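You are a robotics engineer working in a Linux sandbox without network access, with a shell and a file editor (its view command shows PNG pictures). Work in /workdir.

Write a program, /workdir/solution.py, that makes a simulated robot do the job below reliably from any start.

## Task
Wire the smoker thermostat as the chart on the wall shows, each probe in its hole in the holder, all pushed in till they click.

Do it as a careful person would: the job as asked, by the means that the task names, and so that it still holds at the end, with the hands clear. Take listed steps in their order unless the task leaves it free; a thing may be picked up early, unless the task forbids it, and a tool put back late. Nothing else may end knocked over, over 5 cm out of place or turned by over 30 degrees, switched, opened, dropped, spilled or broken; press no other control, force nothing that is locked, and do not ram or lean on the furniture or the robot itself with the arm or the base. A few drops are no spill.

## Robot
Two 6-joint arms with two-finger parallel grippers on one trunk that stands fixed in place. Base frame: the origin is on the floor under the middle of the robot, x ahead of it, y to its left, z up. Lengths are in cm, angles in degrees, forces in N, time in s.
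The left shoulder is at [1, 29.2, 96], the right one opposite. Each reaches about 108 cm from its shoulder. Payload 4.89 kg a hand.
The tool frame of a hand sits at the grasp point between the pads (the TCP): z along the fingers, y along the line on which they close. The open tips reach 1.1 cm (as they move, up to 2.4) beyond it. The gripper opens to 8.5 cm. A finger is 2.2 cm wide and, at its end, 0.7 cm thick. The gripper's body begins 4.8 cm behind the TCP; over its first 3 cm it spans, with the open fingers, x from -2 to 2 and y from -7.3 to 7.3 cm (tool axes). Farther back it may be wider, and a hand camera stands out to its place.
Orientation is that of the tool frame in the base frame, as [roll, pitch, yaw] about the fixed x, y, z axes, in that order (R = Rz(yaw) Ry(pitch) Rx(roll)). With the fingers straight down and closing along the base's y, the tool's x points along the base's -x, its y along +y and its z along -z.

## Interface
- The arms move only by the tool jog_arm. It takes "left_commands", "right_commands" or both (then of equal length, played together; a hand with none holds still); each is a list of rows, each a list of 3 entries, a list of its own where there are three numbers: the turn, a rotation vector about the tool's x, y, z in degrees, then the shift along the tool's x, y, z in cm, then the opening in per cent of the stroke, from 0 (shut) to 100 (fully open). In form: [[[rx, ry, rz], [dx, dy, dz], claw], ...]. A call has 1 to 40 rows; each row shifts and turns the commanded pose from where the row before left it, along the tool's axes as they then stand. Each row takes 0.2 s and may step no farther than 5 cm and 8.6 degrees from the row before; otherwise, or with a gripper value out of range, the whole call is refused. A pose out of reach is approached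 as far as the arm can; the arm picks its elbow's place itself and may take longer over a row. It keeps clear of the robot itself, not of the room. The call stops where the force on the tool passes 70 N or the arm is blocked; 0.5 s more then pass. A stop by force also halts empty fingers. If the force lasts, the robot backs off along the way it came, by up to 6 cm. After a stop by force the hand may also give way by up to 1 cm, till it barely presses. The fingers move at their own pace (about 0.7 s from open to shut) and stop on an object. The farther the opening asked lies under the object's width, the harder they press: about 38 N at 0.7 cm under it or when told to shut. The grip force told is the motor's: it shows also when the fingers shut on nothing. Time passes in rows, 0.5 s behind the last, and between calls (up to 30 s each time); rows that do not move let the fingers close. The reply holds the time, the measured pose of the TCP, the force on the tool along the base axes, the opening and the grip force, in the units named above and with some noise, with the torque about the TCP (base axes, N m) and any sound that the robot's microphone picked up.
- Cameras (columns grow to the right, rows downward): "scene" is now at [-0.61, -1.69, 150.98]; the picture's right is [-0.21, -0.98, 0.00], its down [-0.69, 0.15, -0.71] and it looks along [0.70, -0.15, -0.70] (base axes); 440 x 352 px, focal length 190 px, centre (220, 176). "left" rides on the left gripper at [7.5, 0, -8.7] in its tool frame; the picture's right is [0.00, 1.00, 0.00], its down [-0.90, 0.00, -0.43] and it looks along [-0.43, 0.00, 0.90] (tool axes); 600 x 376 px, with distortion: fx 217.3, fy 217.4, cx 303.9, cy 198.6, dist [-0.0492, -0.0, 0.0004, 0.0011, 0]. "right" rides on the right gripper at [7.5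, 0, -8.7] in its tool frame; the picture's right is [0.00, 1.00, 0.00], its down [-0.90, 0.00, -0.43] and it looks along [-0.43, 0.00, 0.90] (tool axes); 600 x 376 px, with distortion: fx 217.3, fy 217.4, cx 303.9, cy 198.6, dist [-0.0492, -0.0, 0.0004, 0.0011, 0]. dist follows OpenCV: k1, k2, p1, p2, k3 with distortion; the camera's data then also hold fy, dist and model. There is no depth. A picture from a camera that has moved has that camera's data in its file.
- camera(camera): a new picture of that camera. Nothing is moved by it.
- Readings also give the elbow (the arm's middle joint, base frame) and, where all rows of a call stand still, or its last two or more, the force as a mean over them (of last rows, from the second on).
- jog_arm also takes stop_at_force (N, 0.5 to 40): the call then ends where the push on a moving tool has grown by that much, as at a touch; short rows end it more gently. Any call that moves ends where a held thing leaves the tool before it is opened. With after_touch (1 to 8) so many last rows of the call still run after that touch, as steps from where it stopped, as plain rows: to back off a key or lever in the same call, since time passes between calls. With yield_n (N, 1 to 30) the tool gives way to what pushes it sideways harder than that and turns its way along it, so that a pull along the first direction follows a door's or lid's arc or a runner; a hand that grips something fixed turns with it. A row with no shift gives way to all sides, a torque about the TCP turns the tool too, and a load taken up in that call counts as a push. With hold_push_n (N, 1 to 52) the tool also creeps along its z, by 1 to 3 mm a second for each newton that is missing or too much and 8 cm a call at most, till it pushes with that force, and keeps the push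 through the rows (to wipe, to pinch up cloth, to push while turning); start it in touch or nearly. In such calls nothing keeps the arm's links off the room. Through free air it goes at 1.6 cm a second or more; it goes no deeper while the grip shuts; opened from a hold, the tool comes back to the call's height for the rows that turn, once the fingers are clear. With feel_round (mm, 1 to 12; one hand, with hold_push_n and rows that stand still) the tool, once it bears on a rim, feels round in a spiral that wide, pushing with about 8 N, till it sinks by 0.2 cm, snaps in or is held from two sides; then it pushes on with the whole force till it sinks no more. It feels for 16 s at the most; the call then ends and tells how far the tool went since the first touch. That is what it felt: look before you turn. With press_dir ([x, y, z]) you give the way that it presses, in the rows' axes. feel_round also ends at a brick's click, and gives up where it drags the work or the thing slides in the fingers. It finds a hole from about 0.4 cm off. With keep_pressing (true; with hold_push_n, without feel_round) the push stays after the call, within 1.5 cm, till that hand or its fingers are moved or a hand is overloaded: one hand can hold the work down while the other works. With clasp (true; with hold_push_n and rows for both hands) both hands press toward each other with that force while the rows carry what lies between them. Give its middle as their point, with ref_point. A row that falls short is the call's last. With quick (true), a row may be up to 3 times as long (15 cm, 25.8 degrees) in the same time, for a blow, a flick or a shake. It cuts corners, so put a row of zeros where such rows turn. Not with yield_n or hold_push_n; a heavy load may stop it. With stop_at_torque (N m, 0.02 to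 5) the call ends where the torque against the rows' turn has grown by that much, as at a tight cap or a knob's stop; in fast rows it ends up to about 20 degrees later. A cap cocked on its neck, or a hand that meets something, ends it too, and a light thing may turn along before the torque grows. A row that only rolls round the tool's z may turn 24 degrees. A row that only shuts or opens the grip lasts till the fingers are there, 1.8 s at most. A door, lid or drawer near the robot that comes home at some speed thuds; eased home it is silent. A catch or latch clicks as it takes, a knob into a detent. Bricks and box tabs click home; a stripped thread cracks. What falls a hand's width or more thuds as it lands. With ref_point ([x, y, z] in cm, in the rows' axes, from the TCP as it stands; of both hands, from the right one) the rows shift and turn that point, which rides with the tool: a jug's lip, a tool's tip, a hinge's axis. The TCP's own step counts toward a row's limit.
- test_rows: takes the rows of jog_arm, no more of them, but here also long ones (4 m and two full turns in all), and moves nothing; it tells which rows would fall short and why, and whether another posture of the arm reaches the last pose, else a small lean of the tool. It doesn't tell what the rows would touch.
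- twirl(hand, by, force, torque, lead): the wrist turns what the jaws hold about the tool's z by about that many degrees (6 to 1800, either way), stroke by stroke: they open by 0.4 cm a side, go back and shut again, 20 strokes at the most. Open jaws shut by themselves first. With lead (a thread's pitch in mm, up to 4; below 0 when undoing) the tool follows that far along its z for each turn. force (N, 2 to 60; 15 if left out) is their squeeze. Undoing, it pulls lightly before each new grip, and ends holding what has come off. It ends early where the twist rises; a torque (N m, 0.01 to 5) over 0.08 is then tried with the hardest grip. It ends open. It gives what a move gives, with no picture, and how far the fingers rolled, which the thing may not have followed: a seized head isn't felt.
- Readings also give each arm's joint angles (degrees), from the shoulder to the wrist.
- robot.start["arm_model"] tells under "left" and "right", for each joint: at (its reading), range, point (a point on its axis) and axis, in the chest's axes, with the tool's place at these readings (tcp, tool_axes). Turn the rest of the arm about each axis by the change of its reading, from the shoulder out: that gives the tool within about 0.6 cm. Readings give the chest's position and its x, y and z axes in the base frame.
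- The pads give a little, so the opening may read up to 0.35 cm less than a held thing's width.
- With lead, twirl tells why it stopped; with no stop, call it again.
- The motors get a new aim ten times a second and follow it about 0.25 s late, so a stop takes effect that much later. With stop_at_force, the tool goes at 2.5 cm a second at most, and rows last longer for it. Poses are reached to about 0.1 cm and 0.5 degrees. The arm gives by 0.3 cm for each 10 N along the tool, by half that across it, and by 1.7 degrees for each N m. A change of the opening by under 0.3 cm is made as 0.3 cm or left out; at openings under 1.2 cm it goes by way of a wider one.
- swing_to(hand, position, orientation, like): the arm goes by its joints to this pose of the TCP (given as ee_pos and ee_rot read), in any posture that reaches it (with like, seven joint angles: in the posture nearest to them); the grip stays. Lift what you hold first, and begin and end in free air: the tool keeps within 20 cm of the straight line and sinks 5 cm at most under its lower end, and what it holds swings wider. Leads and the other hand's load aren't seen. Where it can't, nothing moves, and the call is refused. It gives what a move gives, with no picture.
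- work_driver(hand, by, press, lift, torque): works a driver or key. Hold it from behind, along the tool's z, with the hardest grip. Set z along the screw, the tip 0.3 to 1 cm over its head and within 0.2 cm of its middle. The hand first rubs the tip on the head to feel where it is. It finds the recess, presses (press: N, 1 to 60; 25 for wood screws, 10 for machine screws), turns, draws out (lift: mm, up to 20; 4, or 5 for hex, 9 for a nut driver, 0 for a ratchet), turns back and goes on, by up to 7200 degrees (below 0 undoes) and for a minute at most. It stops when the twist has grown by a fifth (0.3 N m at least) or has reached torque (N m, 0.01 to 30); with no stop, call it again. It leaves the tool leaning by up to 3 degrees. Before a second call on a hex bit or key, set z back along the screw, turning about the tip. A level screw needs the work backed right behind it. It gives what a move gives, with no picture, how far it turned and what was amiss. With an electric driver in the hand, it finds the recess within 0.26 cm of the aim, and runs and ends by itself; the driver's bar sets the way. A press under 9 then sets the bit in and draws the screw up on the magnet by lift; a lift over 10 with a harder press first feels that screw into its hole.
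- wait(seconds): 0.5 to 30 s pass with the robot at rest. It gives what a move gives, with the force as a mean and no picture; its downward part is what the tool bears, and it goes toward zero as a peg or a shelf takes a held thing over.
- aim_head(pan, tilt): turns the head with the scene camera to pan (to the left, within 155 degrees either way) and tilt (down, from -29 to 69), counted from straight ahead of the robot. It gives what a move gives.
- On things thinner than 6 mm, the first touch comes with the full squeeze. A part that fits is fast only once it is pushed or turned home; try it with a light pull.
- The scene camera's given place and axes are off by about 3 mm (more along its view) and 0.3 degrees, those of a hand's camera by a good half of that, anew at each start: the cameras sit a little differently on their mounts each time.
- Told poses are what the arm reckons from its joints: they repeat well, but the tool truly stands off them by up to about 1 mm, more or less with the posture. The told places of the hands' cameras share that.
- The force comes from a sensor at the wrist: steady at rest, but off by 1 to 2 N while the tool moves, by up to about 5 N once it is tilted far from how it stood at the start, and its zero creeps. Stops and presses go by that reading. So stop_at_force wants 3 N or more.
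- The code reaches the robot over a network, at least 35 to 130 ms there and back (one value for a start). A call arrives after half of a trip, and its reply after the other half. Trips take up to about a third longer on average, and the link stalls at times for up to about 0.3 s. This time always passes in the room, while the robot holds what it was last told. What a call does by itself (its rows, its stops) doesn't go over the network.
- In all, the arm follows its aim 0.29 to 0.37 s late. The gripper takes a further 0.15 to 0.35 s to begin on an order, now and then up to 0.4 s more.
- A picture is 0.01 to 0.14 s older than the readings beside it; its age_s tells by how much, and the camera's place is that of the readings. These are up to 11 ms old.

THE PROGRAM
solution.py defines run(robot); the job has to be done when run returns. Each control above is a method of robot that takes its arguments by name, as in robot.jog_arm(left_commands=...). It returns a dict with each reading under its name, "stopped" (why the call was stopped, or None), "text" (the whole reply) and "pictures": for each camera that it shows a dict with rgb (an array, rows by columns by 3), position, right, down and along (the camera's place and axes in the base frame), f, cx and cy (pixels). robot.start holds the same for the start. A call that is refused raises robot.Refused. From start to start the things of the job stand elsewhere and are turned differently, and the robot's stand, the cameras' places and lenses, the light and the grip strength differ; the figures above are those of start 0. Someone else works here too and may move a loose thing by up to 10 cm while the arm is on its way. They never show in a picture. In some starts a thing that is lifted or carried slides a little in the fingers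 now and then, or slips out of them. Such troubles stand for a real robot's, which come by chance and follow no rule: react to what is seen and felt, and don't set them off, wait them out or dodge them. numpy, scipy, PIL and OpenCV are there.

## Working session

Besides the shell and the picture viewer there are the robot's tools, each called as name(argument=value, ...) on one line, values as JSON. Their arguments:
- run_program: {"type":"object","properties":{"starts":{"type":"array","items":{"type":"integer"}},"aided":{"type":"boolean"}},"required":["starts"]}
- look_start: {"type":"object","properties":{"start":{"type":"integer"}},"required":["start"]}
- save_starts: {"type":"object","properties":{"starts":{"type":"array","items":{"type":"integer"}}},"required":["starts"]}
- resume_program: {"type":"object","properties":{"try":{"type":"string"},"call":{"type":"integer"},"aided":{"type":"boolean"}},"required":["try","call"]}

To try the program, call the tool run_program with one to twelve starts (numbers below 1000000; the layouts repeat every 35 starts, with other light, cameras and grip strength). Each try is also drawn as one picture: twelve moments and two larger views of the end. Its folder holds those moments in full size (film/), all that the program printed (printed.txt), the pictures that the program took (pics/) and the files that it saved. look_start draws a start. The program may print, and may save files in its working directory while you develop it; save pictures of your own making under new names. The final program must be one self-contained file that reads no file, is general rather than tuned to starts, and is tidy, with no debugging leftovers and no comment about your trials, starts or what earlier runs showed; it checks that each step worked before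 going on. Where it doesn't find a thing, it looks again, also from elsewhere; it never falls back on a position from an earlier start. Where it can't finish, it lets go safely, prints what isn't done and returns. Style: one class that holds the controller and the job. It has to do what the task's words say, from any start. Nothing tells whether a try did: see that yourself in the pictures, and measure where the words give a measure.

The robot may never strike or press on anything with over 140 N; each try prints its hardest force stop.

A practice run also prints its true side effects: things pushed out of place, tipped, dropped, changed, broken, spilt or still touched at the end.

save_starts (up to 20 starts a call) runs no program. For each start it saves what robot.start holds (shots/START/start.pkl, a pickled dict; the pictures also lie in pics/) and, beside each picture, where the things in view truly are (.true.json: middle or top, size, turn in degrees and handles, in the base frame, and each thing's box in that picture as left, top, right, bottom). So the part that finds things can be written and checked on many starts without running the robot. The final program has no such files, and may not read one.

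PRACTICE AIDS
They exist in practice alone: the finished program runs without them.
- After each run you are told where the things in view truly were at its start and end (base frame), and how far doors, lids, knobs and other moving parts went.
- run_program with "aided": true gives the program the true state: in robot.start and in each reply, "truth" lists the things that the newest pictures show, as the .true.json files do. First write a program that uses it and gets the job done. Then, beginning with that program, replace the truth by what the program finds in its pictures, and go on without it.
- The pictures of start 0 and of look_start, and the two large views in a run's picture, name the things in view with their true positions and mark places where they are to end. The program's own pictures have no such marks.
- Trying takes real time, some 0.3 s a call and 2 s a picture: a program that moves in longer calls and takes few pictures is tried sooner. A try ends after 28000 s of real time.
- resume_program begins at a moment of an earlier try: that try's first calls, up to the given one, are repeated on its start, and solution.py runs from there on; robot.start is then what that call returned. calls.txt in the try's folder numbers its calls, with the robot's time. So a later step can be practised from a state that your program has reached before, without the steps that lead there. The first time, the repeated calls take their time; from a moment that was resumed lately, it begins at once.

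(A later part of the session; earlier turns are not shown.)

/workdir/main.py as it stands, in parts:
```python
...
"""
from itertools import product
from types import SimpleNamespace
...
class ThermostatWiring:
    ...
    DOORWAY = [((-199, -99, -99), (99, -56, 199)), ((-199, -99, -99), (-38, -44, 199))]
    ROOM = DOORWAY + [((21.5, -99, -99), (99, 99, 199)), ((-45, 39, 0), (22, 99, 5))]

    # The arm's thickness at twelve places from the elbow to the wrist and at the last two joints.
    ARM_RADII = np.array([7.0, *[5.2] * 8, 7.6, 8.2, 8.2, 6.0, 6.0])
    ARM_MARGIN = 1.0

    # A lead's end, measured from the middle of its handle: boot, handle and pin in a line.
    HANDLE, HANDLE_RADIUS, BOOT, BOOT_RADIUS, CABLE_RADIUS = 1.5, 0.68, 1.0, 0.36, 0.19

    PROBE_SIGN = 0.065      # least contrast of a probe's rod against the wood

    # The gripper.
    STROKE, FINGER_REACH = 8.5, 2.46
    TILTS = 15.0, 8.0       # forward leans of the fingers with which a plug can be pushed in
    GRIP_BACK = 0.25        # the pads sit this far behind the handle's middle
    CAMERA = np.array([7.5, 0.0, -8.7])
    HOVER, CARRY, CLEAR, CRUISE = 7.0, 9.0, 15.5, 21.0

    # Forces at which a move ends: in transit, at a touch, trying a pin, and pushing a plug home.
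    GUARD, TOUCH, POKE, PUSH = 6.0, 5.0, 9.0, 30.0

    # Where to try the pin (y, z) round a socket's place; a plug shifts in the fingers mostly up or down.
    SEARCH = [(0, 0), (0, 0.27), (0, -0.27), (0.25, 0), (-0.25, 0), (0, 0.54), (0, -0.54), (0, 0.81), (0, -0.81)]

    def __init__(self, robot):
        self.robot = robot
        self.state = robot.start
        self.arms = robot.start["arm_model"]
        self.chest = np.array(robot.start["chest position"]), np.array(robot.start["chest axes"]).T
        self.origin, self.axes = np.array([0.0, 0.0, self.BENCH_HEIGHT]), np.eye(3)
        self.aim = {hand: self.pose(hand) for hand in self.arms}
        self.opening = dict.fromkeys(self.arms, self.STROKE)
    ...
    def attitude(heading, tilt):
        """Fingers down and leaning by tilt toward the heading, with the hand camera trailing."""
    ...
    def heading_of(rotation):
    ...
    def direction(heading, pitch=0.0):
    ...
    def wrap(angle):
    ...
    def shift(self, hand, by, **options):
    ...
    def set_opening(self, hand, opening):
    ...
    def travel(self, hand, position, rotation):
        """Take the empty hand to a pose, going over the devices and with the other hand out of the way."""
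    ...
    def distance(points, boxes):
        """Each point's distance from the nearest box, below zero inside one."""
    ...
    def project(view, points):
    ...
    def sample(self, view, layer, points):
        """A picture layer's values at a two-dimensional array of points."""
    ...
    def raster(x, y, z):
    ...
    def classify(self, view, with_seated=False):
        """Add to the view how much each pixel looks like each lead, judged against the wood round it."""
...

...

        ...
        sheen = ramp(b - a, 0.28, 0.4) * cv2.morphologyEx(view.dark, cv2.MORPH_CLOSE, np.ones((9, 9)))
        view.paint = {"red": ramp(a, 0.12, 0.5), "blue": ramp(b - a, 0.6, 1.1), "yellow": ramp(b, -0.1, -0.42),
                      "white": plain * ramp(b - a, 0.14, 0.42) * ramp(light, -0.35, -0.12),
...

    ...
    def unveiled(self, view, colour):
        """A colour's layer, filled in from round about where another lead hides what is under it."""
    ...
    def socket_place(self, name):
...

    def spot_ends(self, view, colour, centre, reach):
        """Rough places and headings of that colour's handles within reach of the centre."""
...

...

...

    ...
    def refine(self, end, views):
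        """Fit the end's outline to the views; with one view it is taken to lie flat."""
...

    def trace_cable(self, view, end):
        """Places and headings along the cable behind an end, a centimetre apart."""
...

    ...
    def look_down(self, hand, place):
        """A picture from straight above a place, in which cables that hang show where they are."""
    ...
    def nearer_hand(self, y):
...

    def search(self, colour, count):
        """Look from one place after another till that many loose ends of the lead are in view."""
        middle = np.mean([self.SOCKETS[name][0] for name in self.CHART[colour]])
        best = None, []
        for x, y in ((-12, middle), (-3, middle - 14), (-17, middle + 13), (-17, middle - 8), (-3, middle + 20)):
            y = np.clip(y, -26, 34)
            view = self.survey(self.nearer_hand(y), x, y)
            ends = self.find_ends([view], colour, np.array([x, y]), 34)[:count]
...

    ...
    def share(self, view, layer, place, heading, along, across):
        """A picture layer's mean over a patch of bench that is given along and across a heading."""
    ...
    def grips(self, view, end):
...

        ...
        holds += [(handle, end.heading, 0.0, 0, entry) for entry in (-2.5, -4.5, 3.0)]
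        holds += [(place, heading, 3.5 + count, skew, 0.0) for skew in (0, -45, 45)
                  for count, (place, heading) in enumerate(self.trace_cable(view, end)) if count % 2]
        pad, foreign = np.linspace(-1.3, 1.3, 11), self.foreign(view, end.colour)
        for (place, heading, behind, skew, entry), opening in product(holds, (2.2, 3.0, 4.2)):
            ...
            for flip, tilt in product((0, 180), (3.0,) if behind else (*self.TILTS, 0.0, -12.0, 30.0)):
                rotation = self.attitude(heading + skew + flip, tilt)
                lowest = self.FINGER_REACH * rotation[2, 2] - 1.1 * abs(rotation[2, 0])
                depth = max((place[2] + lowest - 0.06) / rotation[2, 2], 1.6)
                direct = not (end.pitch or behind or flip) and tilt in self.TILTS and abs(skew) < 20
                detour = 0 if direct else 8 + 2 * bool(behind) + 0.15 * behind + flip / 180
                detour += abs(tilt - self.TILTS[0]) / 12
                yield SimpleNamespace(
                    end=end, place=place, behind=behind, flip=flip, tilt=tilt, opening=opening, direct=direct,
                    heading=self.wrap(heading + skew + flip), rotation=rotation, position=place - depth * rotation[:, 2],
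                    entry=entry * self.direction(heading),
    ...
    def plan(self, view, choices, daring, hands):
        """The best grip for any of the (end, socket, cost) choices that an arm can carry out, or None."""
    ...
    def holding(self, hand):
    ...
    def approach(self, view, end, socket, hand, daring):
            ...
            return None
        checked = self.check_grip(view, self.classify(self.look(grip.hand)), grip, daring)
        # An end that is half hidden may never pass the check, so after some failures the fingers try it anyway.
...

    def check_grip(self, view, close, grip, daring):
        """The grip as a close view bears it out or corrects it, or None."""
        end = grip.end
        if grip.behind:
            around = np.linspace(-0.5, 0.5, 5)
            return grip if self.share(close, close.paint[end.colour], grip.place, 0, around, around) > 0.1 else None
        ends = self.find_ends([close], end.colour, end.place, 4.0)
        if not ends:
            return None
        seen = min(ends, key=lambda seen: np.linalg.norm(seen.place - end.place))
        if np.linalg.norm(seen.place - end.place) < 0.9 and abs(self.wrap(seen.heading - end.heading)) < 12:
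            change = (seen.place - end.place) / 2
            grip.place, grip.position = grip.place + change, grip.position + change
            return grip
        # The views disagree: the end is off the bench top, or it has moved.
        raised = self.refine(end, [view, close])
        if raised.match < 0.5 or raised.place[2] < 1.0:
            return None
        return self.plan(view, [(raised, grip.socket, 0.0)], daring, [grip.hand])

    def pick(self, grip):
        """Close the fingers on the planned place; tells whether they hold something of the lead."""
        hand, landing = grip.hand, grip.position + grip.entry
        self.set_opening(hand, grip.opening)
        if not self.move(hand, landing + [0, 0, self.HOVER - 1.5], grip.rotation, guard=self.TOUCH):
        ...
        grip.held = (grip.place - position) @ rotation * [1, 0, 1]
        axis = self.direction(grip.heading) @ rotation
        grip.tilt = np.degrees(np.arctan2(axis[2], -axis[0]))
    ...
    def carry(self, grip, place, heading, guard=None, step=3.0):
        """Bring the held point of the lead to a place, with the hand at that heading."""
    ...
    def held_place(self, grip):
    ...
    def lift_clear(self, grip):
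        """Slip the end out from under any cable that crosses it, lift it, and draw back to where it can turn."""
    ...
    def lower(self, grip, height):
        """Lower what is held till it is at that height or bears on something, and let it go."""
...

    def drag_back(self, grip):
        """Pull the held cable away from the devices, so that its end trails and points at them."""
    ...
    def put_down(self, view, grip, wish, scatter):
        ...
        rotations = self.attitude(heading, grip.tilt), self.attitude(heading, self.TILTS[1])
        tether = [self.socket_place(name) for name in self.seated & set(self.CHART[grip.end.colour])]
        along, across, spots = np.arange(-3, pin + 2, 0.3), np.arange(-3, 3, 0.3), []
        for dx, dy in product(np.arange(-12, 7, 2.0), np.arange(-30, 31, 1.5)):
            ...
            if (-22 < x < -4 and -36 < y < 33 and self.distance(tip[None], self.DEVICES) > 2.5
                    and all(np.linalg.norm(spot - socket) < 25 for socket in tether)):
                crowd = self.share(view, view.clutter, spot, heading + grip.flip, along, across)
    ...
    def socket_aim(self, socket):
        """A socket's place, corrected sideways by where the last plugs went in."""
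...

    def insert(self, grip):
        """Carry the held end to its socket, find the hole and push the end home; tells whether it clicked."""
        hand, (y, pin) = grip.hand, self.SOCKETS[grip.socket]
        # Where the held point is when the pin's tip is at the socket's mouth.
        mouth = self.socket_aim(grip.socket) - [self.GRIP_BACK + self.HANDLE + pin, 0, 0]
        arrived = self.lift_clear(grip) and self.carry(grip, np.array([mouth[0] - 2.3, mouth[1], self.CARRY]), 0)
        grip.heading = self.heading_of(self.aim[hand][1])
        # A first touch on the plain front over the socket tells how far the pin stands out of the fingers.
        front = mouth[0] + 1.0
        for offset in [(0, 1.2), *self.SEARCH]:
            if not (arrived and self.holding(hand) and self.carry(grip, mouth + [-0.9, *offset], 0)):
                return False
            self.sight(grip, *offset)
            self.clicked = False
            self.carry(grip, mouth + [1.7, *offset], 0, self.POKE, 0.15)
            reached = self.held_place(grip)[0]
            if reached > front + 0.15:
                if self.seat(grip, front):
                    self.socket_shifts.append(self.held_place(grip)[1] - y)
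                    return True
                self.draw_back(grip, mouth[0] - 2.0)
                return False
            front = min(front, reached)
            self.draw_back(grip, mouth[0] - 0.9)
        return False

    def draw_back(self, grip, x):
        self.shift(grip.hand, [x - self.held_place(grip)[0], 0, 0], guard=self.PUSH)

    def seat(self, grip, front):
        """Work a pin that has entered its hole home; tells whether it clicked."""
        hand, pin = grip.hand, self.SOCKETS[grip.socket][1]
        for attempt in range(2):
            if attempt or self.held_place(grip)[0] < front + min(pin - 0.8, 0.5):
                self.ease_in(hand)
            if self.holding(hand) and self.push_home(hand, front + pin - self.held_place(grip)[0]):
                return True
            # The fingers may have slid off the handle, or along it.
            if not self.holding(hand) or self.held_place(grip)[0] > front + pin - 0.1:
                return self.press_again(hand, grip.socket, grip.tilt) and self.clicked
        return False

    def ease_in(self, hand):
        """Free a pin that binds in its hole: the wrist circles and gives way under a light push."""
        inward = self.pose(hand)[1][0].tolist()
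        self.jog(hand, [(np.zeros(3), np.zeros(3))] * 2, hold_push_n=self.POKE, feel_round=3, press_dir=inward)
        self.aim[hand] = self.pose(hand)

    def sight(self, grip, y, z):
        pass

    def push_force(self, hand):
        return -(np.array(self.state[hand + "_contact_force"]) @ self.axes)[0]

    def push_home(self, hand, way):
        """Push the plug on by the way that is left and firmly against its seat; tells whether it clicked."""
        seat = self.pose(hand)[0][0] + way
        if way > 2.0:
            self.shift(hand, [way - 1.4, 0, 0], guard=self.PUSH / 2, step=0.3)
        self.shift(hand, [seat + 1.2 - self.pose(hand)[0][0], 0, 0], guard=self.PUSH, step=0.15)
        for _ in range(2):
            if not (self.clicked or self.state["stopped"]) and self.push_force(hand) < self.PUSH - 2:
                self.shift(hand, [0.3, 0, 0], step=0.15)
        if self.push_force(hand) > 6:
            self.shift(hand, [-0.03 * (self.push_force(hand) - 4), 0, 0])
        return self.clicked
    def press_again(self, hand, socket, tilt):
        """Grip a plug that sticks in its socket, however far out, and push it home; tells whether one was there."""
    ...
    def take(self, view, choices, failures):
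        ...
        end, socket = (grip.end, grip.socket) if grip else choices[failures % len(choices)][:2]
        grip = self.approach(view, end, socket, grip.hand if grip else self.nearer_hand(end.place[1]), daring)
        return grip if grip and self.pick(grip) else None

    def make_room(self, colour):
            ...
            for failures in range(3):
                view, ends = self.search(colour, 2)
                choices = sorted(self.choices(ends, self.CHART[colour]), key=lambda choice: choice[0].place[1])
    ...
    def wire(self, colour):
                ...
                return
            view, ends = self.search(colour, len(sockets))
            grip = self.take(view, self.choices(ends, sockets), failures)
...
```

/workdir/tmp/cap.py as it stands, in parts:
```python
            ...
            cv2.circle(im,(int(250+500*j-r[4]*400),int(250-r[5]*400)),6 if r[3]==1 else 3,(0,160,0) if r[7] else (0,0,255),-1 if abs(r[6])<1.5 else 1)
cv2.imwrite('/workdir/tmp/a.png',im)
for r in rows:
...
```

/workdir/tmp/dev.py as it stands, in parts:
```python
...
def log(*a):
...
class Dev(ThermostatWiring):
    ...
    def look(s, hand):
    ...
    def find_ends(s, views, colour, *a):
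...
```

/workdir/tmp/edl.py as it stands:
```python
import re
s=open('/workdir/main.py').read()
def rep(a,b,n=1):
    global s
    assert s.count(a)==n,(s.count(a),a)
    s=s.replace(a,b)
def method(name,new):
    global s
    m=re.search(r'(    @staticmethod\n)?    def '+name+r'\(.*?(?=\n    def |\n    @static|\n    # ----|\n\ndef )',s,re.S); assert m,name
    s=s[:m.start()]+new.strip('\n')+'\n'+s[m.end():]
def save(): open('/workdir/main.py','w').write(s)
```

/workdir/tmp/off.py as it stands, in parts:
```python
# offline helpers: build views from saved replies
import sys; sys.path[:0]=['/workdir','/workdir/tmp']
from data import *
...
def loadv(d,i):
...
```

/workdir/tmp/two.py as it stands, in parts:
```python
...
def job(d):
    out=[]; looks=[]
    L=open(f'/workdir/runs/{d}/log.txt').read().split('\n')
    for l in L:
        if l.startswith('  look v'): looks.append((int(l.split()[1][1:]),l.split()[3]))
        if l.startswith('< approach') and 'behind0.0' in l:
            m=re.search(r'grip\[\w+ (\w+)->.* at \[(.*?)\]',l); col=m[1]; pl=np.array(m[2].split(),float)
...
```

```bash
cd /workdir/tmp; cat > e24.py <<'EOF'
from edl import *
method("spot_ends", '''
    def bench_map(self, centre, reach, height):
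        """A grid of points at a height over the bench that takes in all within reach of the centre."""
        x = np.arange(max(centre[0] - reach - 4, -33), min(centre[0] + reach + 4, 21), self.MAP_STEP)
        y = np.arange(max(centre[1] - reach - 4, -56), min(centre[1] + reach + 4, 46), self.MAP_STEP)
        return self.raster(x, y, height)

    def band(self, heading, first, last, inner, outer):
        """A filter for a bench map: the mean over a strip on either side of a line with that heading."""
        dx, dy = np.mgrid[-24:25, -24:25] * self.MAP_STEP
        cos, sin, _ = self.direction(heading)
        along, across = dx * cos + dy * sin, np.abs(dy * cos - dx * sin)
        inside = (along > first) & (along < last) & (across >= inner) & (across < outer)
        return inside / inside.sum()

    def peaks(self, bench, scores, centre, reach, least):
        """Cells of a bench map where scores, given for every ten degrees, peak; with the heading, best first."""
        best, flat = np.max(scores, axis=0), bench.reshape(-1, 3)
        free = (self.distance(flat, self.DEVICES) > 0.3) & (np.linalg.norm(flat[:, :2] - centre[:2], axis=1) < reach)
        best *= (free & (self.distance(flat, [self.BENCH]) < 0)).reshape(best.shape)
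        cells = map(tuple, np.argwhere((best == cv2.dilate(best, np.ones((13, 13)))) & (best > least)))
        headings = self.wrap(10.0 * np.argmax(scores, axis=0))
        return [(cell, headings[cell]) for cell in sorted(cells, key=lambda cell: -best[cell])]

    def spot_ends(self, view, colour, centre, reach):
        """Rough places and headings of that colour's handles within reach of the centre."""
        bench = self.bench_map(centre, reach, self.HANDLE_RADIUS)
        paint, dark = (self.sample(view, layer, bench) for layer in (self.unveiled(view, colour), view.dark))
        scores = []
        for heading in range(0, 360, 10):
            band = partial(self.band, heading)
            body = (band(-1.4, 1.4, 0, 0.55) - 0.8 * band(-1.4, 1.4, 0.95, 1.4) - 0.25 * band(1.9, 3.0, 0, 0.5)
                    + 0.15 * band(-3.8, -2.7, 0, 0.25))
            boot = 0.3 * band(-2.4, -1.6, 0, 0.3) - 0.15 * band(1.6, 2.4, 0, 0.3)
            scores.append(cv2.filter2D(paint, -1, body) + cv2.filter2D(dark, -1, boot))
        return [SimpleNamespace(colour=colour, place=bench[cell], heading=heading, pitch=0.0)
                for cell, heading in self.peaks(bench, scores, centre, reach, 0.45)[:4]]
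''')
method("trace_cable", '''
    def spot_cable(self, view, end):
        """Places on an end's cable, each with the cable's heading and how far behind the end it lies."""
        bench = self.bench_map(end.place, 16, self.CABLE_RADIUS)
        layer = np.maximum(self.unveiled(view, end.colour), view.dark * (end.colour == "black"))
        paint = self.sample(view, layer, bench)
        scores = [cv2.filter2D(paint, -1, self.band(heading, -1, 1, 0, 0.2) - self.band(heading, -1, 1, 0.4, 0.8))
                  for heading in range(0, 180, 10)]
        # The way from the boot is measured along the cable; where that doesn't show, it counts threefold.
        rear = self.HANDLE + self.BOOT
        behind = rear + 3 * np.linalg.norm((bench - end.place + rear * self.direction(end.heading))[..., :2], axis=2)
        stride = 1.1 * self.MAP_STEP * np.clip(3 - 6 * paint, 1, 3)
        for _ in range(120):
            behind = np.minimum(behind, cv2.erode(behind, np.ones((3, 3))) + stride)
        return [(bench[cell], heading, behind[cell]) for cell, heading in self.peaks(bench, scores, end.place, 16, 0.25)
                if behind[cell] < 20 and np.linalg.norm(bench[cell] - end.place) > rear + 1.2]
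''')
rep("from itertools import product", "from functools import partial\nfrom itertools import product")
rep('''    PROBE_SIGN = 0.065      # least contrast of a probe's rod against the wood
''','''    PROBE_SIGN = 0.065      # least contrast of a probe's rod against the wood
    MAP_STEP = 1 / 6        # grid of the maps of the bench that are made from pictures
''')
rep('''        holds += [(place, heading, 3.5 + count, skew, 0.0) for skew in (0, -45, 45)
                  for count, (place, heading) in enumerate(self.trace_cable(view, end)) if count % 2]
''','''        holds += [(*spot, skew, 0.0) for spot in self.spot_cable(view, end) for skew in (0, -45, 45)]
''')
rep('''                rotation = self.attitude(heading + skew + flip, tilt)
''','''                pitch = 0.0 if behind else -end.pitch if flip else end.pitch
                rotation = self.attitude(heading + skew + flip, tilt + pitch)
''')
rep('''                direct = not (end.pitch or behind or flip) and tilt in self.TILTS and abs(skew) < 20
                detour = 0 if direct else 8 + 2 * bool(behind) + 0.15 * behind + flip / 180
''','''                direct = not (behind or flip) and tilt in self.TILTS and abs(skew) < 20 and abs(pitch) < 30
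                detour = 0 if direct else 8 + (2 + 0.25 * behind if behind else flip / 180)
''')
rep('''                    end=end, place=place, behind=behind, flip=flip, tilt=tilt, opening=opening, direct=direct,
''','''                    end=end, place=place, behind=behind, flip=flip, tilt=tilt, pitch=pitch, opening=opening, direct=direct,
''')
rep("axis = self.direction(grip.heading) @ rotation", "axis = self.direction(grip.heading, grip.pitch) @ rotation")
method("approach", '''
    def approach(self, view, end, socket, hand, place, daring):
        """Choose the grip anew from straight above a place, then hover over it and check it; gives it or None."""
        above = self.classify(self.look_down(hand, place))
        ends = self.find_ends([above], end.colour, end.place, 3.0)
        if ends:
            view, end = above, ends[0]
        grip = self.plan(view, [(end, socket, 0.0)], daring, list(self.arms))
        if not self.hover(grip):
            return None
        checked = self.check_grip(view, self.classify(self.look(grip.hand)), grip, daring)
        # An end that is half hidden may never pass the check, so after some failures the fingers try it anyway.
        grip = checked or (grip if daring else None)
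        if grip:
            ahead = np.arange(2.2, self.SOCKETS[socket][1] + 2.0, 0.3)
            grip.covered = any(self.share(view, view.clutter, end.place, end.heading, along, [-0.9, -0.7, 0.7, 0.9]) > 0.3
                               for along in ahead)
        return grip

    def hover(self, grip):
        if grip:
            self.set_opening(grip.hand, grip.opening)
        return grip and self.travel(grip.hand, grip.position + [0, 0, self.HOVER], grip.rotation)
''')
method("check_grip", '''
    def check_grip(self, view, close, grip, daring):
        """The grip as a close view bears it out or corrects it, or None."""
        end = grip.end
        if grip.behind:
            around = np.linspace(-0.5, 0.5, 5)
            return grip if self.share(close, close.paint[end.colour], grip.place, 0, around, around) > 0.1 else None
        ends = self.find_ends([close], end.colour, end.place, 4.0)
        if not ends:
            return None
        seen = min(ends, key=lambda seen: np.linalg.norm(seen.place - end.place))
        agree = np.linalg.norm(seen.place - end.place) < 0.9 and abs(self.wrap(seen.heading - end.heading)) < 12
        # The two views together show an end that its cable holds off the bench; a black one only roughly.
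        raised = self.refine(end, [view, close])
        if raised.match > 0.5 and (raised.pitch < -6 or raised.place[2] > 1.1) and not (agree and end.colour == "black"):
            raised.place[2] = max(raised.place[2], self.HANDLE_RADIUS + self.HANDLE * abs(np.radians(raised.pitch)))
            grip = self.plan(view, [(raised, grip.socket, 0.0)], daring, [grip.hand])
            return grip if self.hover(grip) else None
        if not agree:
            return None
        change = (seen.place - end.place) / 2
        grip.place, grip.position = grip.place + change, grip.position + change
        return grip
''')
rep('''        grip = self.approach(view, end, socket, grip.hand if grip else self.nearer_hand(end.place[1]), daring)
''','''        hand, place = (grip.hand, grip.place) if grip else (self.nearer_hand(end.place[1]), end.place)
        grip = self.approach(view, end, socket, hand, place, daring)
''')
save()
EOF
python3 e24.py; cd ..; cat > tmp/tr.py <<'EOF'
import sys; sys.path.insert(0,'/workdir/tmp')
from off import *
import cv2,time
ims=[]
for a in sys.argv[1:]:
    d,i,cols=a.split(':'); c,v=loadv(d,int(i)); c.classify(v); S=1.3; im=cv2.resize(v.rgb[::-1,::-1,::-1].copy(),None,fx=S,fy=S)
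    for col in cols.split(','):
        for e in c.find_ends([v],col,np.array([-8,v.eye[1]]),34)[:1]:
            t=time.time(); sp=c.spot_cable(v,e); print(a,col,len(sp),round(time.time()-t,2))
            for p,h,b in sp:
                q=[c.project(v,p+k*c.direction(h+90)) for k in (-.6,.6)]
                q=[(int((599-u)*S+.65),int((375-w)*S+.65)) for u,w in q]; cv2.line(im,*q,(0,255,0),1); cv2.putText(im,f'{b:.0f}',q[0],0,0.35,(0,0,0),1)
    ims.append(im)
cv2.imwrite('tmp/a.png',np.vstack([np.hstack(ims[i:i+2]) for i in range(0,len(ims),2)]))
EOF
python3 tmp/tr.py 022_start18:47:yellow,white,black 022_start18:48:yellow 022_start61:5:red,blue,yellow,white,black 022_start56:5:red,blue,yellow,white,black
```

```text
022_start18:47:yellow,white,black yellow 6 0.15
022_start18:47:yellow,white,black white 8 0.15
022_start18:47:yellow,white,black black 8 0.15
022_start18:48:yellow yellow 3 0.14
022_start61:5:red,blue,yellow,white,black red 8 0.14
022_start61:5:red,blue,yellow,white,black blue 1 0.14
022_start61:5:red,blue,yellow,white,black yellow 6 0.14
022_start61:5:red,blue,yellow,white,black white 7 0.14
022_start61:5:red,blue,yellow,white,black black 5 0.14
022_start56:5:red,blue,yellow,white,black red 7 0.14
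022_start56:5:red,blue,yellow,white,black blue 1 0.14
022_start56:5:red,blue,yellow,white,black yellow 3 0.14
022_start56:5:red,blue,yellow,white,black white 5 0.14
```

View /workdir/tmp/a.png

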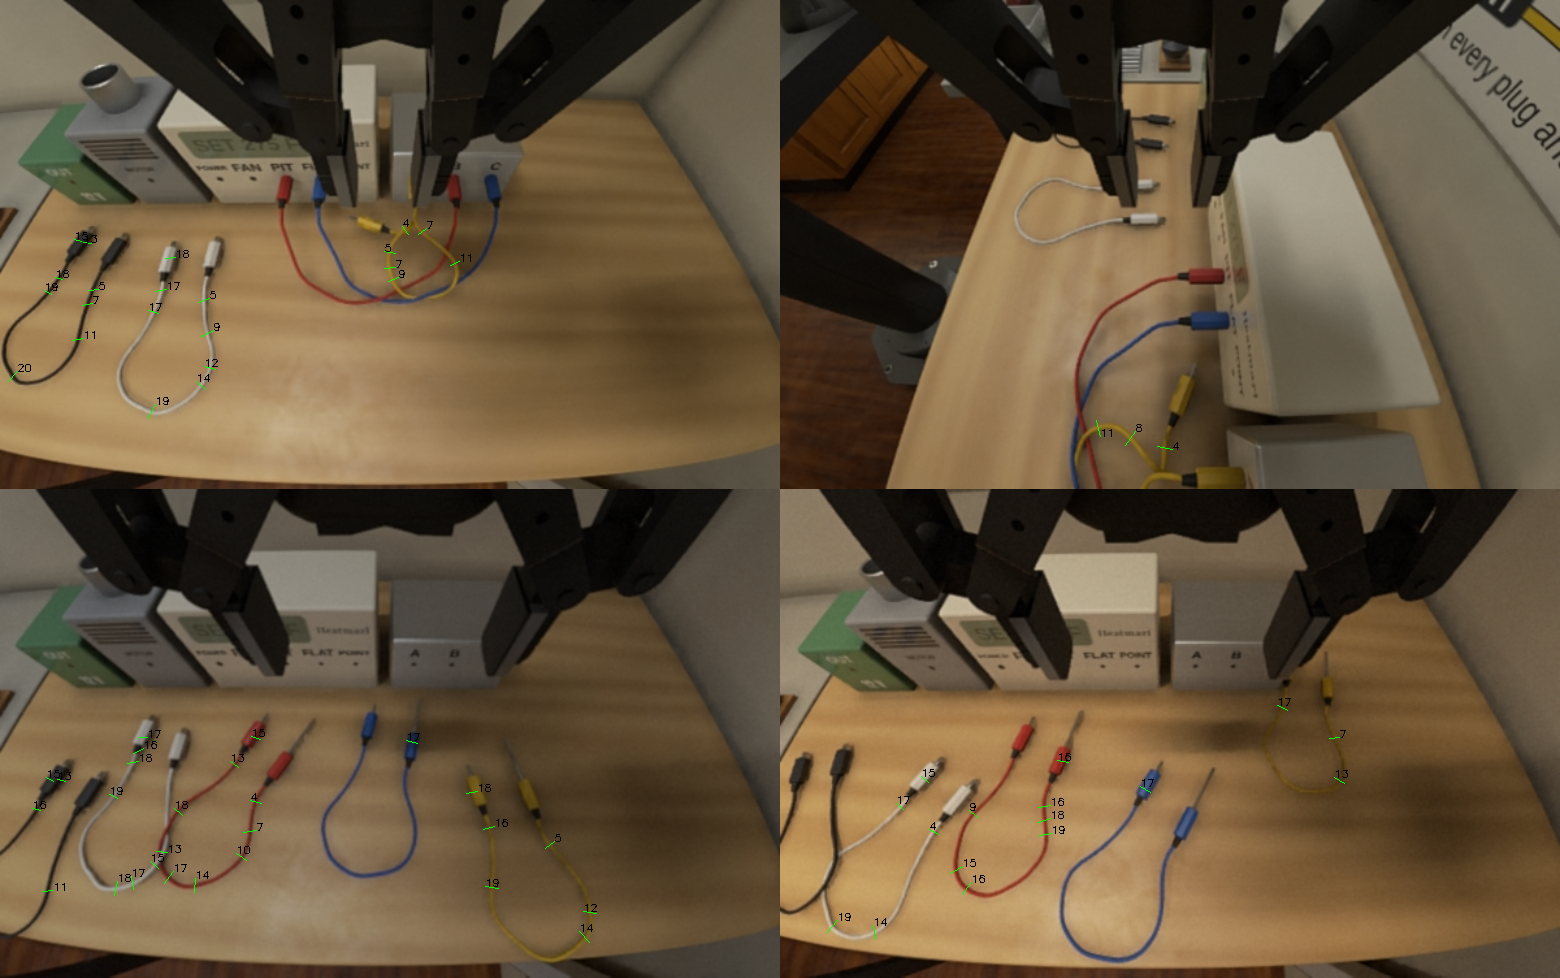

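```bash
cd /workdir; python3 - <<'EOF'
import sys; sys.path.insert(0,'/workdir/tmp')
from off import *
import cv2
ims=[]
for d,i in (('022_start61',5),('022_start56',5),('022_start6',5),('022_start47',5)):
    c,v=loadv(d,i); c.classify(v)
    b=c.bench_map(np.array([-10,-5,0]),22,0.19)
    ims.append(np.hstack([c.sample(v,c.unveiled(v,col),b)[::-1,::-1][90:,:] for col in ('blue','yellow','red','white')]))
im=np.vstack(ims); print(im.shape)
cv2.imwrite('tmp/a.png',(im*255).astype(np.uint8))
EOF
```

```text
(816, 1248)
```

View /workdir/tmp/a.png

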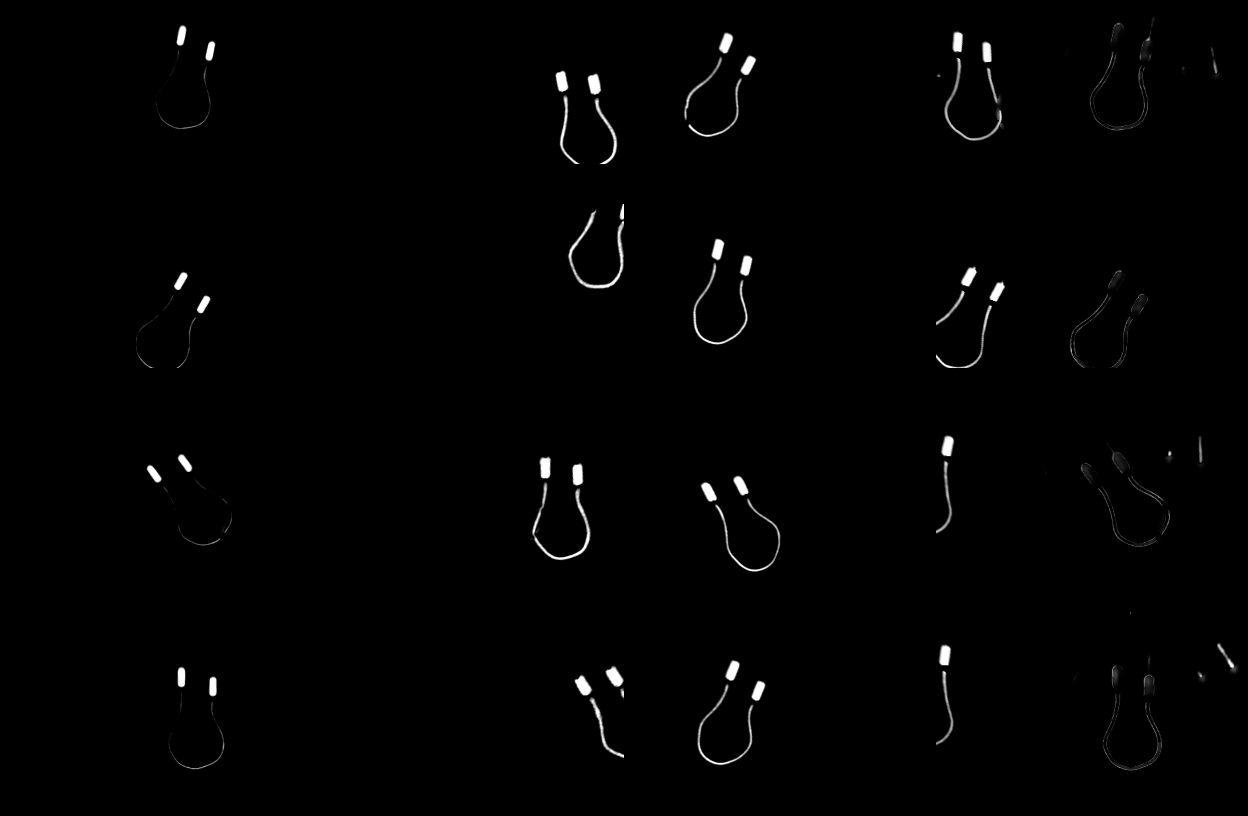

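```bash
cd /workdir; python3 - <<'EOF'
import sys; sys.path.insert(0,'/workdir/tmp')
from off import *
import cv2,glob,os
import matplotlib
EOF
python3 - <<'EOF'
import sys; sys.path.insert(0,'/workdir/tmp')
from off import *
import cv2,glob,os
for d in sorted(glob.glob('runs/02[12]_*'))[::2]:
    d=os.path.basename(d); c,v=loadv(d,5); c.classify(v)
    r,g,b=np.moveaxis(v.log,-1,0); F=np.dstack([r-g,b-g]); off=F-np.median(F[v.bench>0],axis=0); a,b=off[...,0],off[...,1]
    bl=cv2.dilate((v.paint['blue']>0.05).astype(np.uint8),np.ones((3,3)))>0
    hd=cv2.dilate(cv2.morphologyEx((v.paint['blue']>0.5).astype(np.uint8),cv2.MORPH_OPEN,np.ones((4,4))),np.ones((9,9)))>0
    s=b-a; ridge=(s==cv2.dilate(s,np.ones((1,5))))&bl&~hd
    core=cv2.erode((v.paint['blue']>0.9).astype(np.uint8),np.ones((3,3)))>0
    far=cv2.dilate((v.paint['blue']>0.3).astype(np.uint8),np.ones((15,15)))==0
    w=cv2.morphologyEx(((v.paint['white']>0.5)|(v.paint['black']>0.5)).astype(np.uint8),cv2.MORPH_OPEN,np.ones((4,4)))>0
    w&=far
    P=lambda x,q: np.percentile(x,q) if len(x) else np.zeros(len(q))
    print(d,'cable a',P(a[ridge],[10,50,90]),'b',P(b[ridge],[10,50,90]),'| core',P(a[core],[50]),P(b[core],[50]),'| plain a',P(a[w],[0,5,50]),'b',P(b[w],[50,95,100]))
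EOF
```

```text
021_start1 cable a [-0.34 -0.24 -0.2 ] b [0.58 0.63 0.72] | core [-0.49] [0.82] | plain a [-0.2  -0.2  -0.17] b [0.32 0.37 0.39]
021_start13 cable a [-0.25 -0.22 -0.2 ] b [0.57 0.6  0.65] | core [-0.48] [0.79] | plain a [-0.2  -0.19 -0.17] b [0.3  0.35 0.38]
021_start18 cable a [-0.42 -0.29 -0.25] b [0.62 0.66 0.75] | core [-0.55] [0.85] | plain a [-0.2  -0.19 -0.17] b [0.31 0.37 0.38]
021_start20 cable a [-0.3  -0.22 -0.19] b [0.55 0.61 0.67] | core [-0.53] [0.85] | plain a [-0.2  -0.19 -0.17] b [0.32 0.36 0.39]
021_start3 cable a [-0.24 -0.18 -0.14] b [0.52 0.57 0.64] | core [-0.52] [0.83] | plain a [-0.21 -0.19 -0.16] b [0.31 0.37 0.39]
021_start31 cable a [-0.35 -0.24 -0.21] b [0.59 0.63 0.73] | core [-0.53] [0.84] | plain a [-0.2  -0.2  -0.17] b [0.3  0.36 0.38]
022_start18 cable a [-0.42 -0.28 -0.25] b [0.62 0.66 0.76] | core [-0.57] [0.85] | plain a [-0.2  -0.19 -0.17] b [0.31 0.37 0.38]
022_start33 cable a [-0.37 -0.26 -0.23] b [0.59 0.64 0.73] | core [-0.56] [0.85] | plain a [-0.21 -0.2  -0.18] b [0.31 0.37 0.38]
022_start42 cable a [-0.26 -0.21 -0.17] b [0.55 0.61 0.69] | core [-0.54] [0.85] | plain a [-0.21 -0.2  -0.18] b [0.32 0.37 0.39]
022_start47 cable a [-0.29 -0.21 -0.17] b [0.54 0.6  0.69] | core [-0.52] [0.84] | plain a [-0.22 -0.2  -0.16] b [0.31 0.37 0.39]
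022_start53 cable a [-0.43 -0.3  -0.25] b [0.62 0.67 0.78] | core [-0.51] [0.85] | plain a [-0.2  -0.2  -0.16] b [0.32 0.37 0.41]
022_start6 cable a [-0.24 -0.18 -0.15] b [0.51 0.57 0.65] | core [-0.53] [0.84] | plain a [-0.22 -0.2  -0.18] b [0.32 0.38 0.39]Traceback (most recent call last):
  File "<stdin>", line 4, in <module>
ModuleNotFoundError: No module named 'matplotlib'
```

```bash
cd /workdir; cat > tmp/bluechk.py <<'EOF'
import sys; sys.path.insert(0,'/workdir/tmp')
from off import *
import cv2,glob,os,re
from multiprocessing import Pool
def te(c,T,col):
    o=[]
    if isinstance(T,dict): T=T.get('things',[])
    for t in T or []:
        cc,k=(t['name'].split()+[''])[:2]
        if k in('plug','probe') and cc==col:
            h=np.radians(t['yaw']+90); d=np.array([np.cos(h),np.sin(h),0]); pin=round(t['size'][2]-4,1)
            for sg in (1,-1): o.append(((np.array(t['centre'])+sg*d*(1-pin)/2-c.origin)@c.axes,t['yaw']+90*sg))
    return o
def job(a):
    d,i=a; c,v=loadv(d,i); c.classify(v); T=te(c,v.truth,'blue'); R=[]
    if not T: return R
    for e in c.find_ends([v],'blue',np.array([v.eye[0]+7,v.eye[1]]),34):
        p,h=min(T,key=lambda t:np.linalg.norm(t[0]-e.place)+abs(c.wrap(e.heading-t[1]))/200)
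        R.append((v.eye[2],(e.place-p)@c.direction(h),(e.place-p)@c.direction(h+90),c.wrap(e.heading-h),e.match))
    return R
J=[]
for d in sorted(glob.glob('runs/02[12]_*')):
    L=open(d+'/log.txt').read(); L=L[L.find('> wire'):]; L=L[:L.find('< wire')]
    J+=[(os.path.basename(d),int(i)) for i in re.findall(r'look v(\d+) #\d+ \w+ \[[^\]]*\]\n  found end',L)][:3]
with Pool(4) as p: R=np.array(sum(p.map(job,J),[]))
for n,m in (('far',R[:,0]>22),('close',R[:,0]<=22)):
    r=R[m]; ok=np.hypot(r[:,1],r[:,2])<1; print(n,len(r),'bad',(~ok).sum(),'mean',r[ok,1:].mean(0),'sd',r[ok,1:].std(0),'minmatch',r[ok,4].min())
EOF
nproc; time python3 tmp/bluechk.py; sed -i 's/"blue": ramp(b - a, 0.6, 1.1)/"blue": ramp(b, 0.4, 0.66)/' main.py; python3 tmp/bluechk.py
```

```text
2
far 96 bad 0 mean [-0.15 -0.13 -0.27  0.88] sd [0.19 0.2  1.29 0.03] minmatch 0.7684192061424255
close 48 bad 0 mean [-0.2  -0.14 -0.61  0.89] sd [0.18 0.17 1.98 0.03] minmatch 0.8149186968803406
far 96 bad 0 mean [-0.14 -0.13 -0.32  0.93] sd [0.19 0.2  1.47 0.02] minmatch 0.8651630878448486
close 48 bad 0 mean [-0.2  -0.13 -0.59  0.92] sd [0.18 0.17 1.91 0.02] minmatch 0.8565548658370972
real	0m44.903s
user	1m26.062s
sys	0m2.111s
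```

```bash
cd /workdir/tmp; cat > e25.py <<'EOF'
from edl import *
rep("where that doesn't show, it counts threefold.", "where that doesn't show, it counts fivefold.")
rep("behind = rear + 3 * np.linalg.norm(", "behind = rear + 5 * np.linalg.norm(")
rep("np.clip(3 - 6 * paint, 1, 3)", "np.clip(5 - 12 * paint, 1, 5)")
rep("for _ in range(120):", "for _ in range(100):")
rep("if behind[cell] < 20 and", "if behind[cell] < 17 and")
rep('''    HANDLE, HANDLE_RADIUS, BOOT, BOOT_RADIUS, CABLE_RADIUS = 1.5, 0.68, 1.0, 0.36, 0.19
''','''    HANDLE, HANDLE_RADIUS, BOOT, BOOT_RADIUS = 1.5, 0.68, 1.0, 0.36
    CABLE_LENGTH, CABLE_RADIUS = 30.0, 0.19
''')
method("drag_back", '''
    def anchors(self, grip):
        """The place of the socket that the held lead's other end is in, if it is in one."""
        return [self.socket_place(name) for name in self.seated & set(self.CHART[grip.end.colour])]

    def drag_back(self, grip):
        """Pull the held cable away from the devices, so that its end trails and points at them."""
        if self.shift(grip.hand, [0, 0, 4.0], guard=self.GUARD):
            x, y, z = self.held_place(grip)
            x = max(min(x - 5, -5 - self.SOCKETS[grip.socket][1] - grip.behind), -25)
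            goal = np.array([x, np.clip(y, -32, 32), z])
            for anchor in self.anchors(grip):
                goal = anchor + (goal - anchor) * min(1, (self.CABLE_LENGTH - grip.behind) / np.linalg.norm(goal - anchor))
            self.carry(grip, goal, grip.heading)
        self.lower(grip, 0.5)
''')
rep('''        tether = [self.socket_place(name) for name in self.seated & set(self.CHART[grip.end.colour])]
''','')
rep("all(np.linalg.norm(spot - socket) < 25 for socket in tether)", "all(np.linalg.norm(spot - anchor) < self.CABLE_LENGTH - 5 for anchor in self.anchors(grip))")
rep('''    # Where to try the pin (y, z) round a socket's place; a plug shifts in the fingers mostly up or down.
    SEARCH = [(0, 0), (0, 0.27), (0, -0.27), (0.25, 0), (-0.25, 0), (0, 0.54), (0, -0.54), (0, 0.81), (0, -0.81)]
''','''    # Where to try the pin (y, z) round a socket's place. A plug sits askew in the fingers mostly by tipping,
    # so the pin is raised and lowered by turning it about a point this far behind its tip.
    SEARCH = [(0, 0), (0, 0.27), (0, -0.27), (0, 0.52), (0.25, 0), (-0.25, 0), (0, -0.52), (0, 0.8)]
    PIVOT = 6.75
''')
method("insert", '''
    def insert(self, grip):
        """Carry the held end to its socket, find the hole and push the end home; tells whether it clicked."""
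        hand, (y, pin), level = grip.hand, self.SOCKETS[grip.socket], grip.tilt
        # Where the held point is when the pin's tip is at the socket's mouth.
        length = self.GRIP_BACK + self.HANDLE + pin
        mouth = self.socket_aim(grip.socket) - [length, 0, 0]
        arrived = self.lift_clear(grip) and self.carry(grip, np.array([mouth[0] - 2.3, mouth[1], self.CARRY]), 0)
        grip.heading = self.heading_of(self.aim[hand][1])
        # A first touch on the plain front over the socket tells how far the pin stands out of the fingers.
        tries = [(0, 1.2, 0)] + [(side, up * (1 - length / self.PIVOT), up / self.PIVOT) for side, up in self.SEARCH]
        front = mouth[0] + 1.0
        for *offset, turn in tries:
            grip.tilt = level + np.degrees(turn)
            if not (arrived and self.holding(hand) and self.carry(grip, mouth + [-0.9, *offset], 0)):
                break
            self.sight(grip, *offset)
            self.clicked = False
            self.carry(grip, mouth + [1.7, *offset], 0, self.POKE, 0.15)
            reached = self.held_place(grip)[0]
            if reached > front + 0.15:
                if self.seat(grip, front):
                    self.socket_shifts.append(self.held_place(grip)[1] - y)
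                    return True
                self.draw_back(grip, mouth[0] - 2.0)
                break
            front = min(front, reached)
            self.draw_back(grip, mouth[0] - 0.9)
        grip.tilt = level
        return False
''')
method("seat", '''
    def seat(self, grip, front):
        """Work a pin that has entered its hole home; tells whether it clicked."""
        hand, pin, entered = grip.hand, self.SOCKETS[grip.socket][1], self.held_place(grip)
        for attempt in range(5):
            before = self.held_place(grip)[0]
            if attempt or before < front + min(pin - 0.8, 0.5):
                self.ease_in(hand)
            # A hand that has strayed is tipping the plug against the front: the pin isn't in the hole.
            if np.linalg.norm((self.held_place(grip) - entered)[1:]) > 0.7:
                break
            way = front + pin - self.held_place(grip)[0]
            if way > 2.0 and not self.shift(hand, [way - 1.4, 0, 0], guard=self.PUSH / 2, step=0.3) and attempt < 2:
                continue
            if self.holding(hand) and self.push_home(hand, front + pin - self.held_place(grip)[0]):
                break
            # The fingers may have slid off the handle, or along it.
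            if not self.holding(hand) or self.held_place(grip)[0] > front + pin - 0.1:
                self.press_again(hand, grip.socket, self.TILTS[0])
                break
            if attempt and self.held_place(grip)[0] < before + 0.15:
                break
        return self.clicked
''')
method("push_home", '''
    def push_home(self, hand, way):
        """Push the plug on by the way that is left and firmly against its seat; tells whether it clicked."""
        self.shift(hand, [way + 1.2, 0, 0], guard=self.PUSH, step=0.15)
        for _ in range(2):
            if not (self.clicked or self.state["stopped"]) and self.push_force(hand) < self.PUSH - 2:
                self.shift(hand, [0.3, 0, 0], step=0.15)
        if self.push_force(hand) > 6:
            self.shift(hand, [-0.03 * (self.push_force(hand) - 4), 0, 0])
        return self.clicked
''')
save()
EOF
python3 e25.py; cd ..; grep -n "press_again" main.py; python3 tmp/tr.py 022_start18:47:yellow,white,black 022_start18:48:yellow 022_start61:5:red,blue,yellow,white,black 022_start56:5:red,blue,yellow,white,black >/dev/null; python3 - <<'EOF'
import sys; sys.path.insert(0,'/workdir/tmp')
from off import *
for i in (47,48):
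    c,v=loadv('022_start18',i); c.classify(v); c.working='right'
    e=c.find_ends([v],'yellow',np.array([-8,-10.]),34)[0]
    g=c.plan(v,[(e,'POINT',0)],0,['left','right'])
    print(g and (g.hand,g.place,g.heading,g.behind,g.cost,g.opening))
EOF
```

```text
931:                self.press_again(hand, grip.socket, self.TILTS[0])
959:    def press_again(self, hand, socket, tilt):
976:        found = self.press_again(hand, socket, self.TILTS[0])
('right', array([ -6.95, -11.49,   0.19]), np.float64(-10.0), np.float64(5.523498793716042), np.float64(12.544501048891448), 3.0)
('right', array([ -7.62, -12.64,   0.19]), np.float64(-40.0), np.float64(8.343638619730562), np.float64(13.08590965493264), 3.0)
```

View /workdir/tmp/a.png

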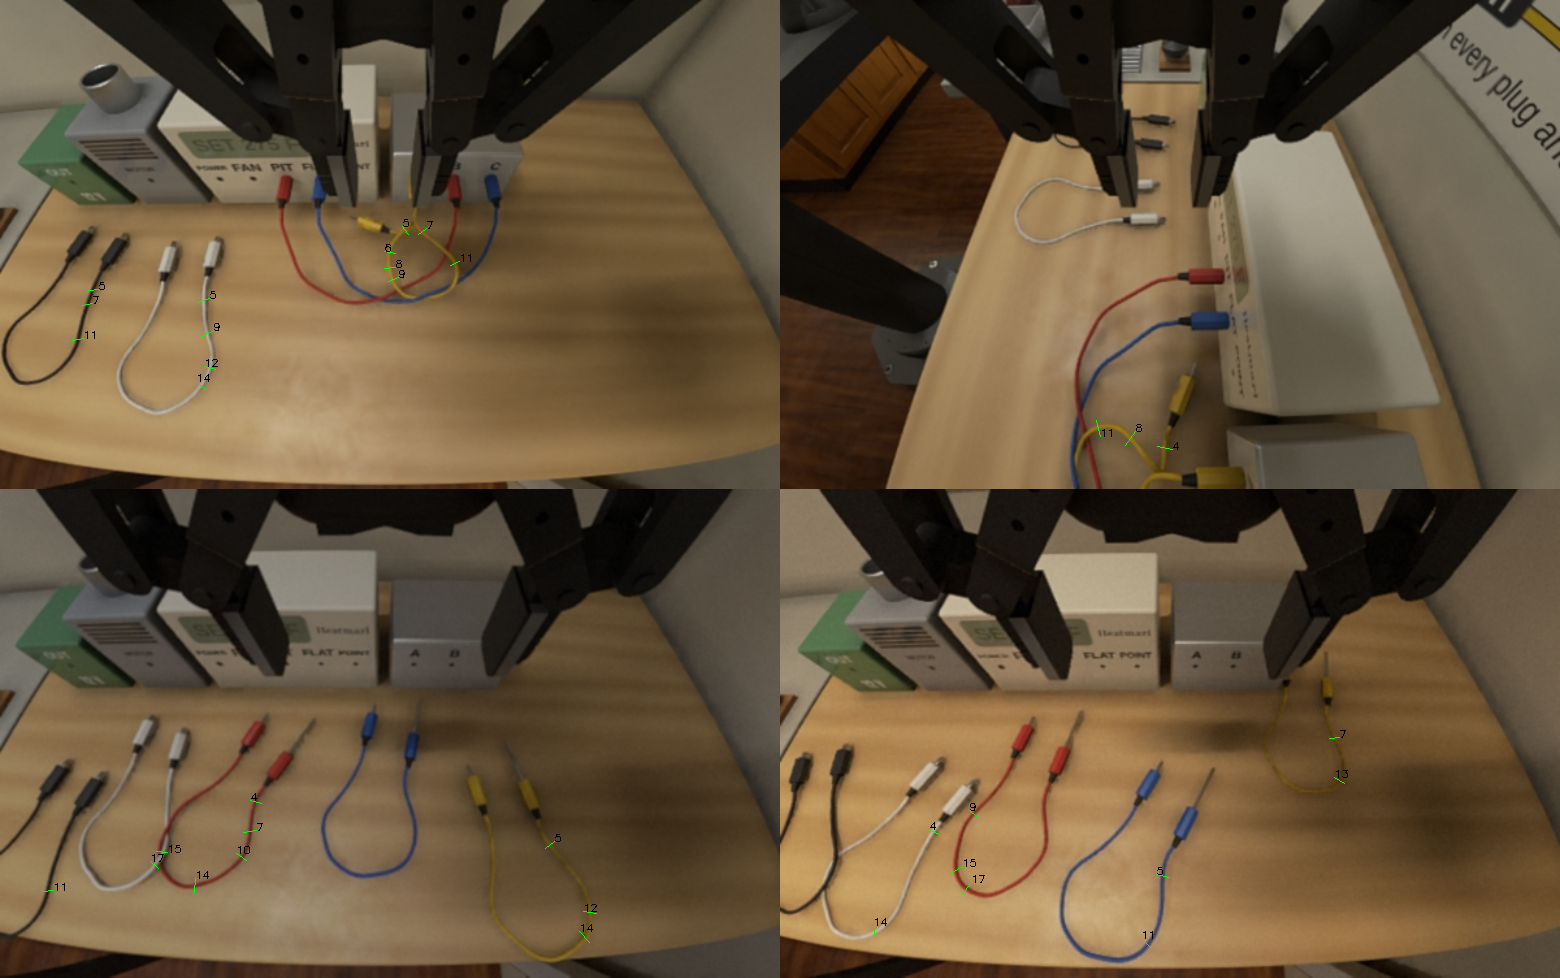

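```bash
cd /workdir/tmp; cat > e26.py <<'EOF'
from edl import *
rep("self.press_again(hand, grip.socket, self.TILTS[0])", "self.press_again(hand, grip.socket, grip.tilt)")
rep('''        scores = [cv2.filter2D(paint, -1, self.band(heading, -1, 1, 0, 0.2) - self.band(heading, -1, 1, 0.4, 0.8))
                  for heading in range(0, 180, 10)]
''','')
rep('''        return [(bench[cell], heading, behind[cell]) for cell, heading in self.peaks(bench, scores, end.place, 16, 0.25)
                if behind[cell] < 17 and np.linalg.norm(bench[cell] - end.place) > rear + 1.2]
''','''        spaced = (behind < 17) & (behind % 2 < 0.4) & (np.linalg.norm(bench - end.place, axis=2) > rear + 1.2)
        scores = [spaced * cv2.filter2D(paint, -1, self.band(turn, -1, 1, 0, 0.2) - self.band(turn, -1, 1, 0.4, 0.8))
                  for turn in range(0, 180, 10)]
        return [(bench[cell], heading, behind[cell]) for cell, heading in self.peaks(bench, scores, end.place, 16, 0.25)]
''')
rep('''    def search(self, colour, count):
        """Look from one place after another till that many loose ends of the lead are in view."""
''','''    def search(self, colour, count, failures):
        """Look from one place after another till that many loose ends of the lead are in view."""
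''')
rep('''        best = None, []
        for x, y in ((-12, middle), (-3, middle - 14), (-17, middle + 13), (-17, middle - 8), (-3, middle + 20)):
            y = np.clip(y, -26, 34)
''','''        best = None, []
        for x, y in np.roll([(-12, 0), (-3, -14), (-17, 13), (-17, -8), (-3, 20)], failures // 3 * 2, axis=0):
            y = np.clip(middle + y, -26, 34)
''')
rep("self.search(colour, 2)", "self.search(colour, 2, failures)")
rep("self.search(colour, len(sockets))", "self.search(colour, len(sockets), failures)")
save()
EOF
python3 e26.py; cd ..; python3 tmp/tr.py 022_start18:47:yellow,white,black 022_start18:48:yellow 022_start61:5:red,blue,yellow,white,black 022_start56:5:red,blue,yellow,white,black >/dev/null
```

```text
(no output)
```

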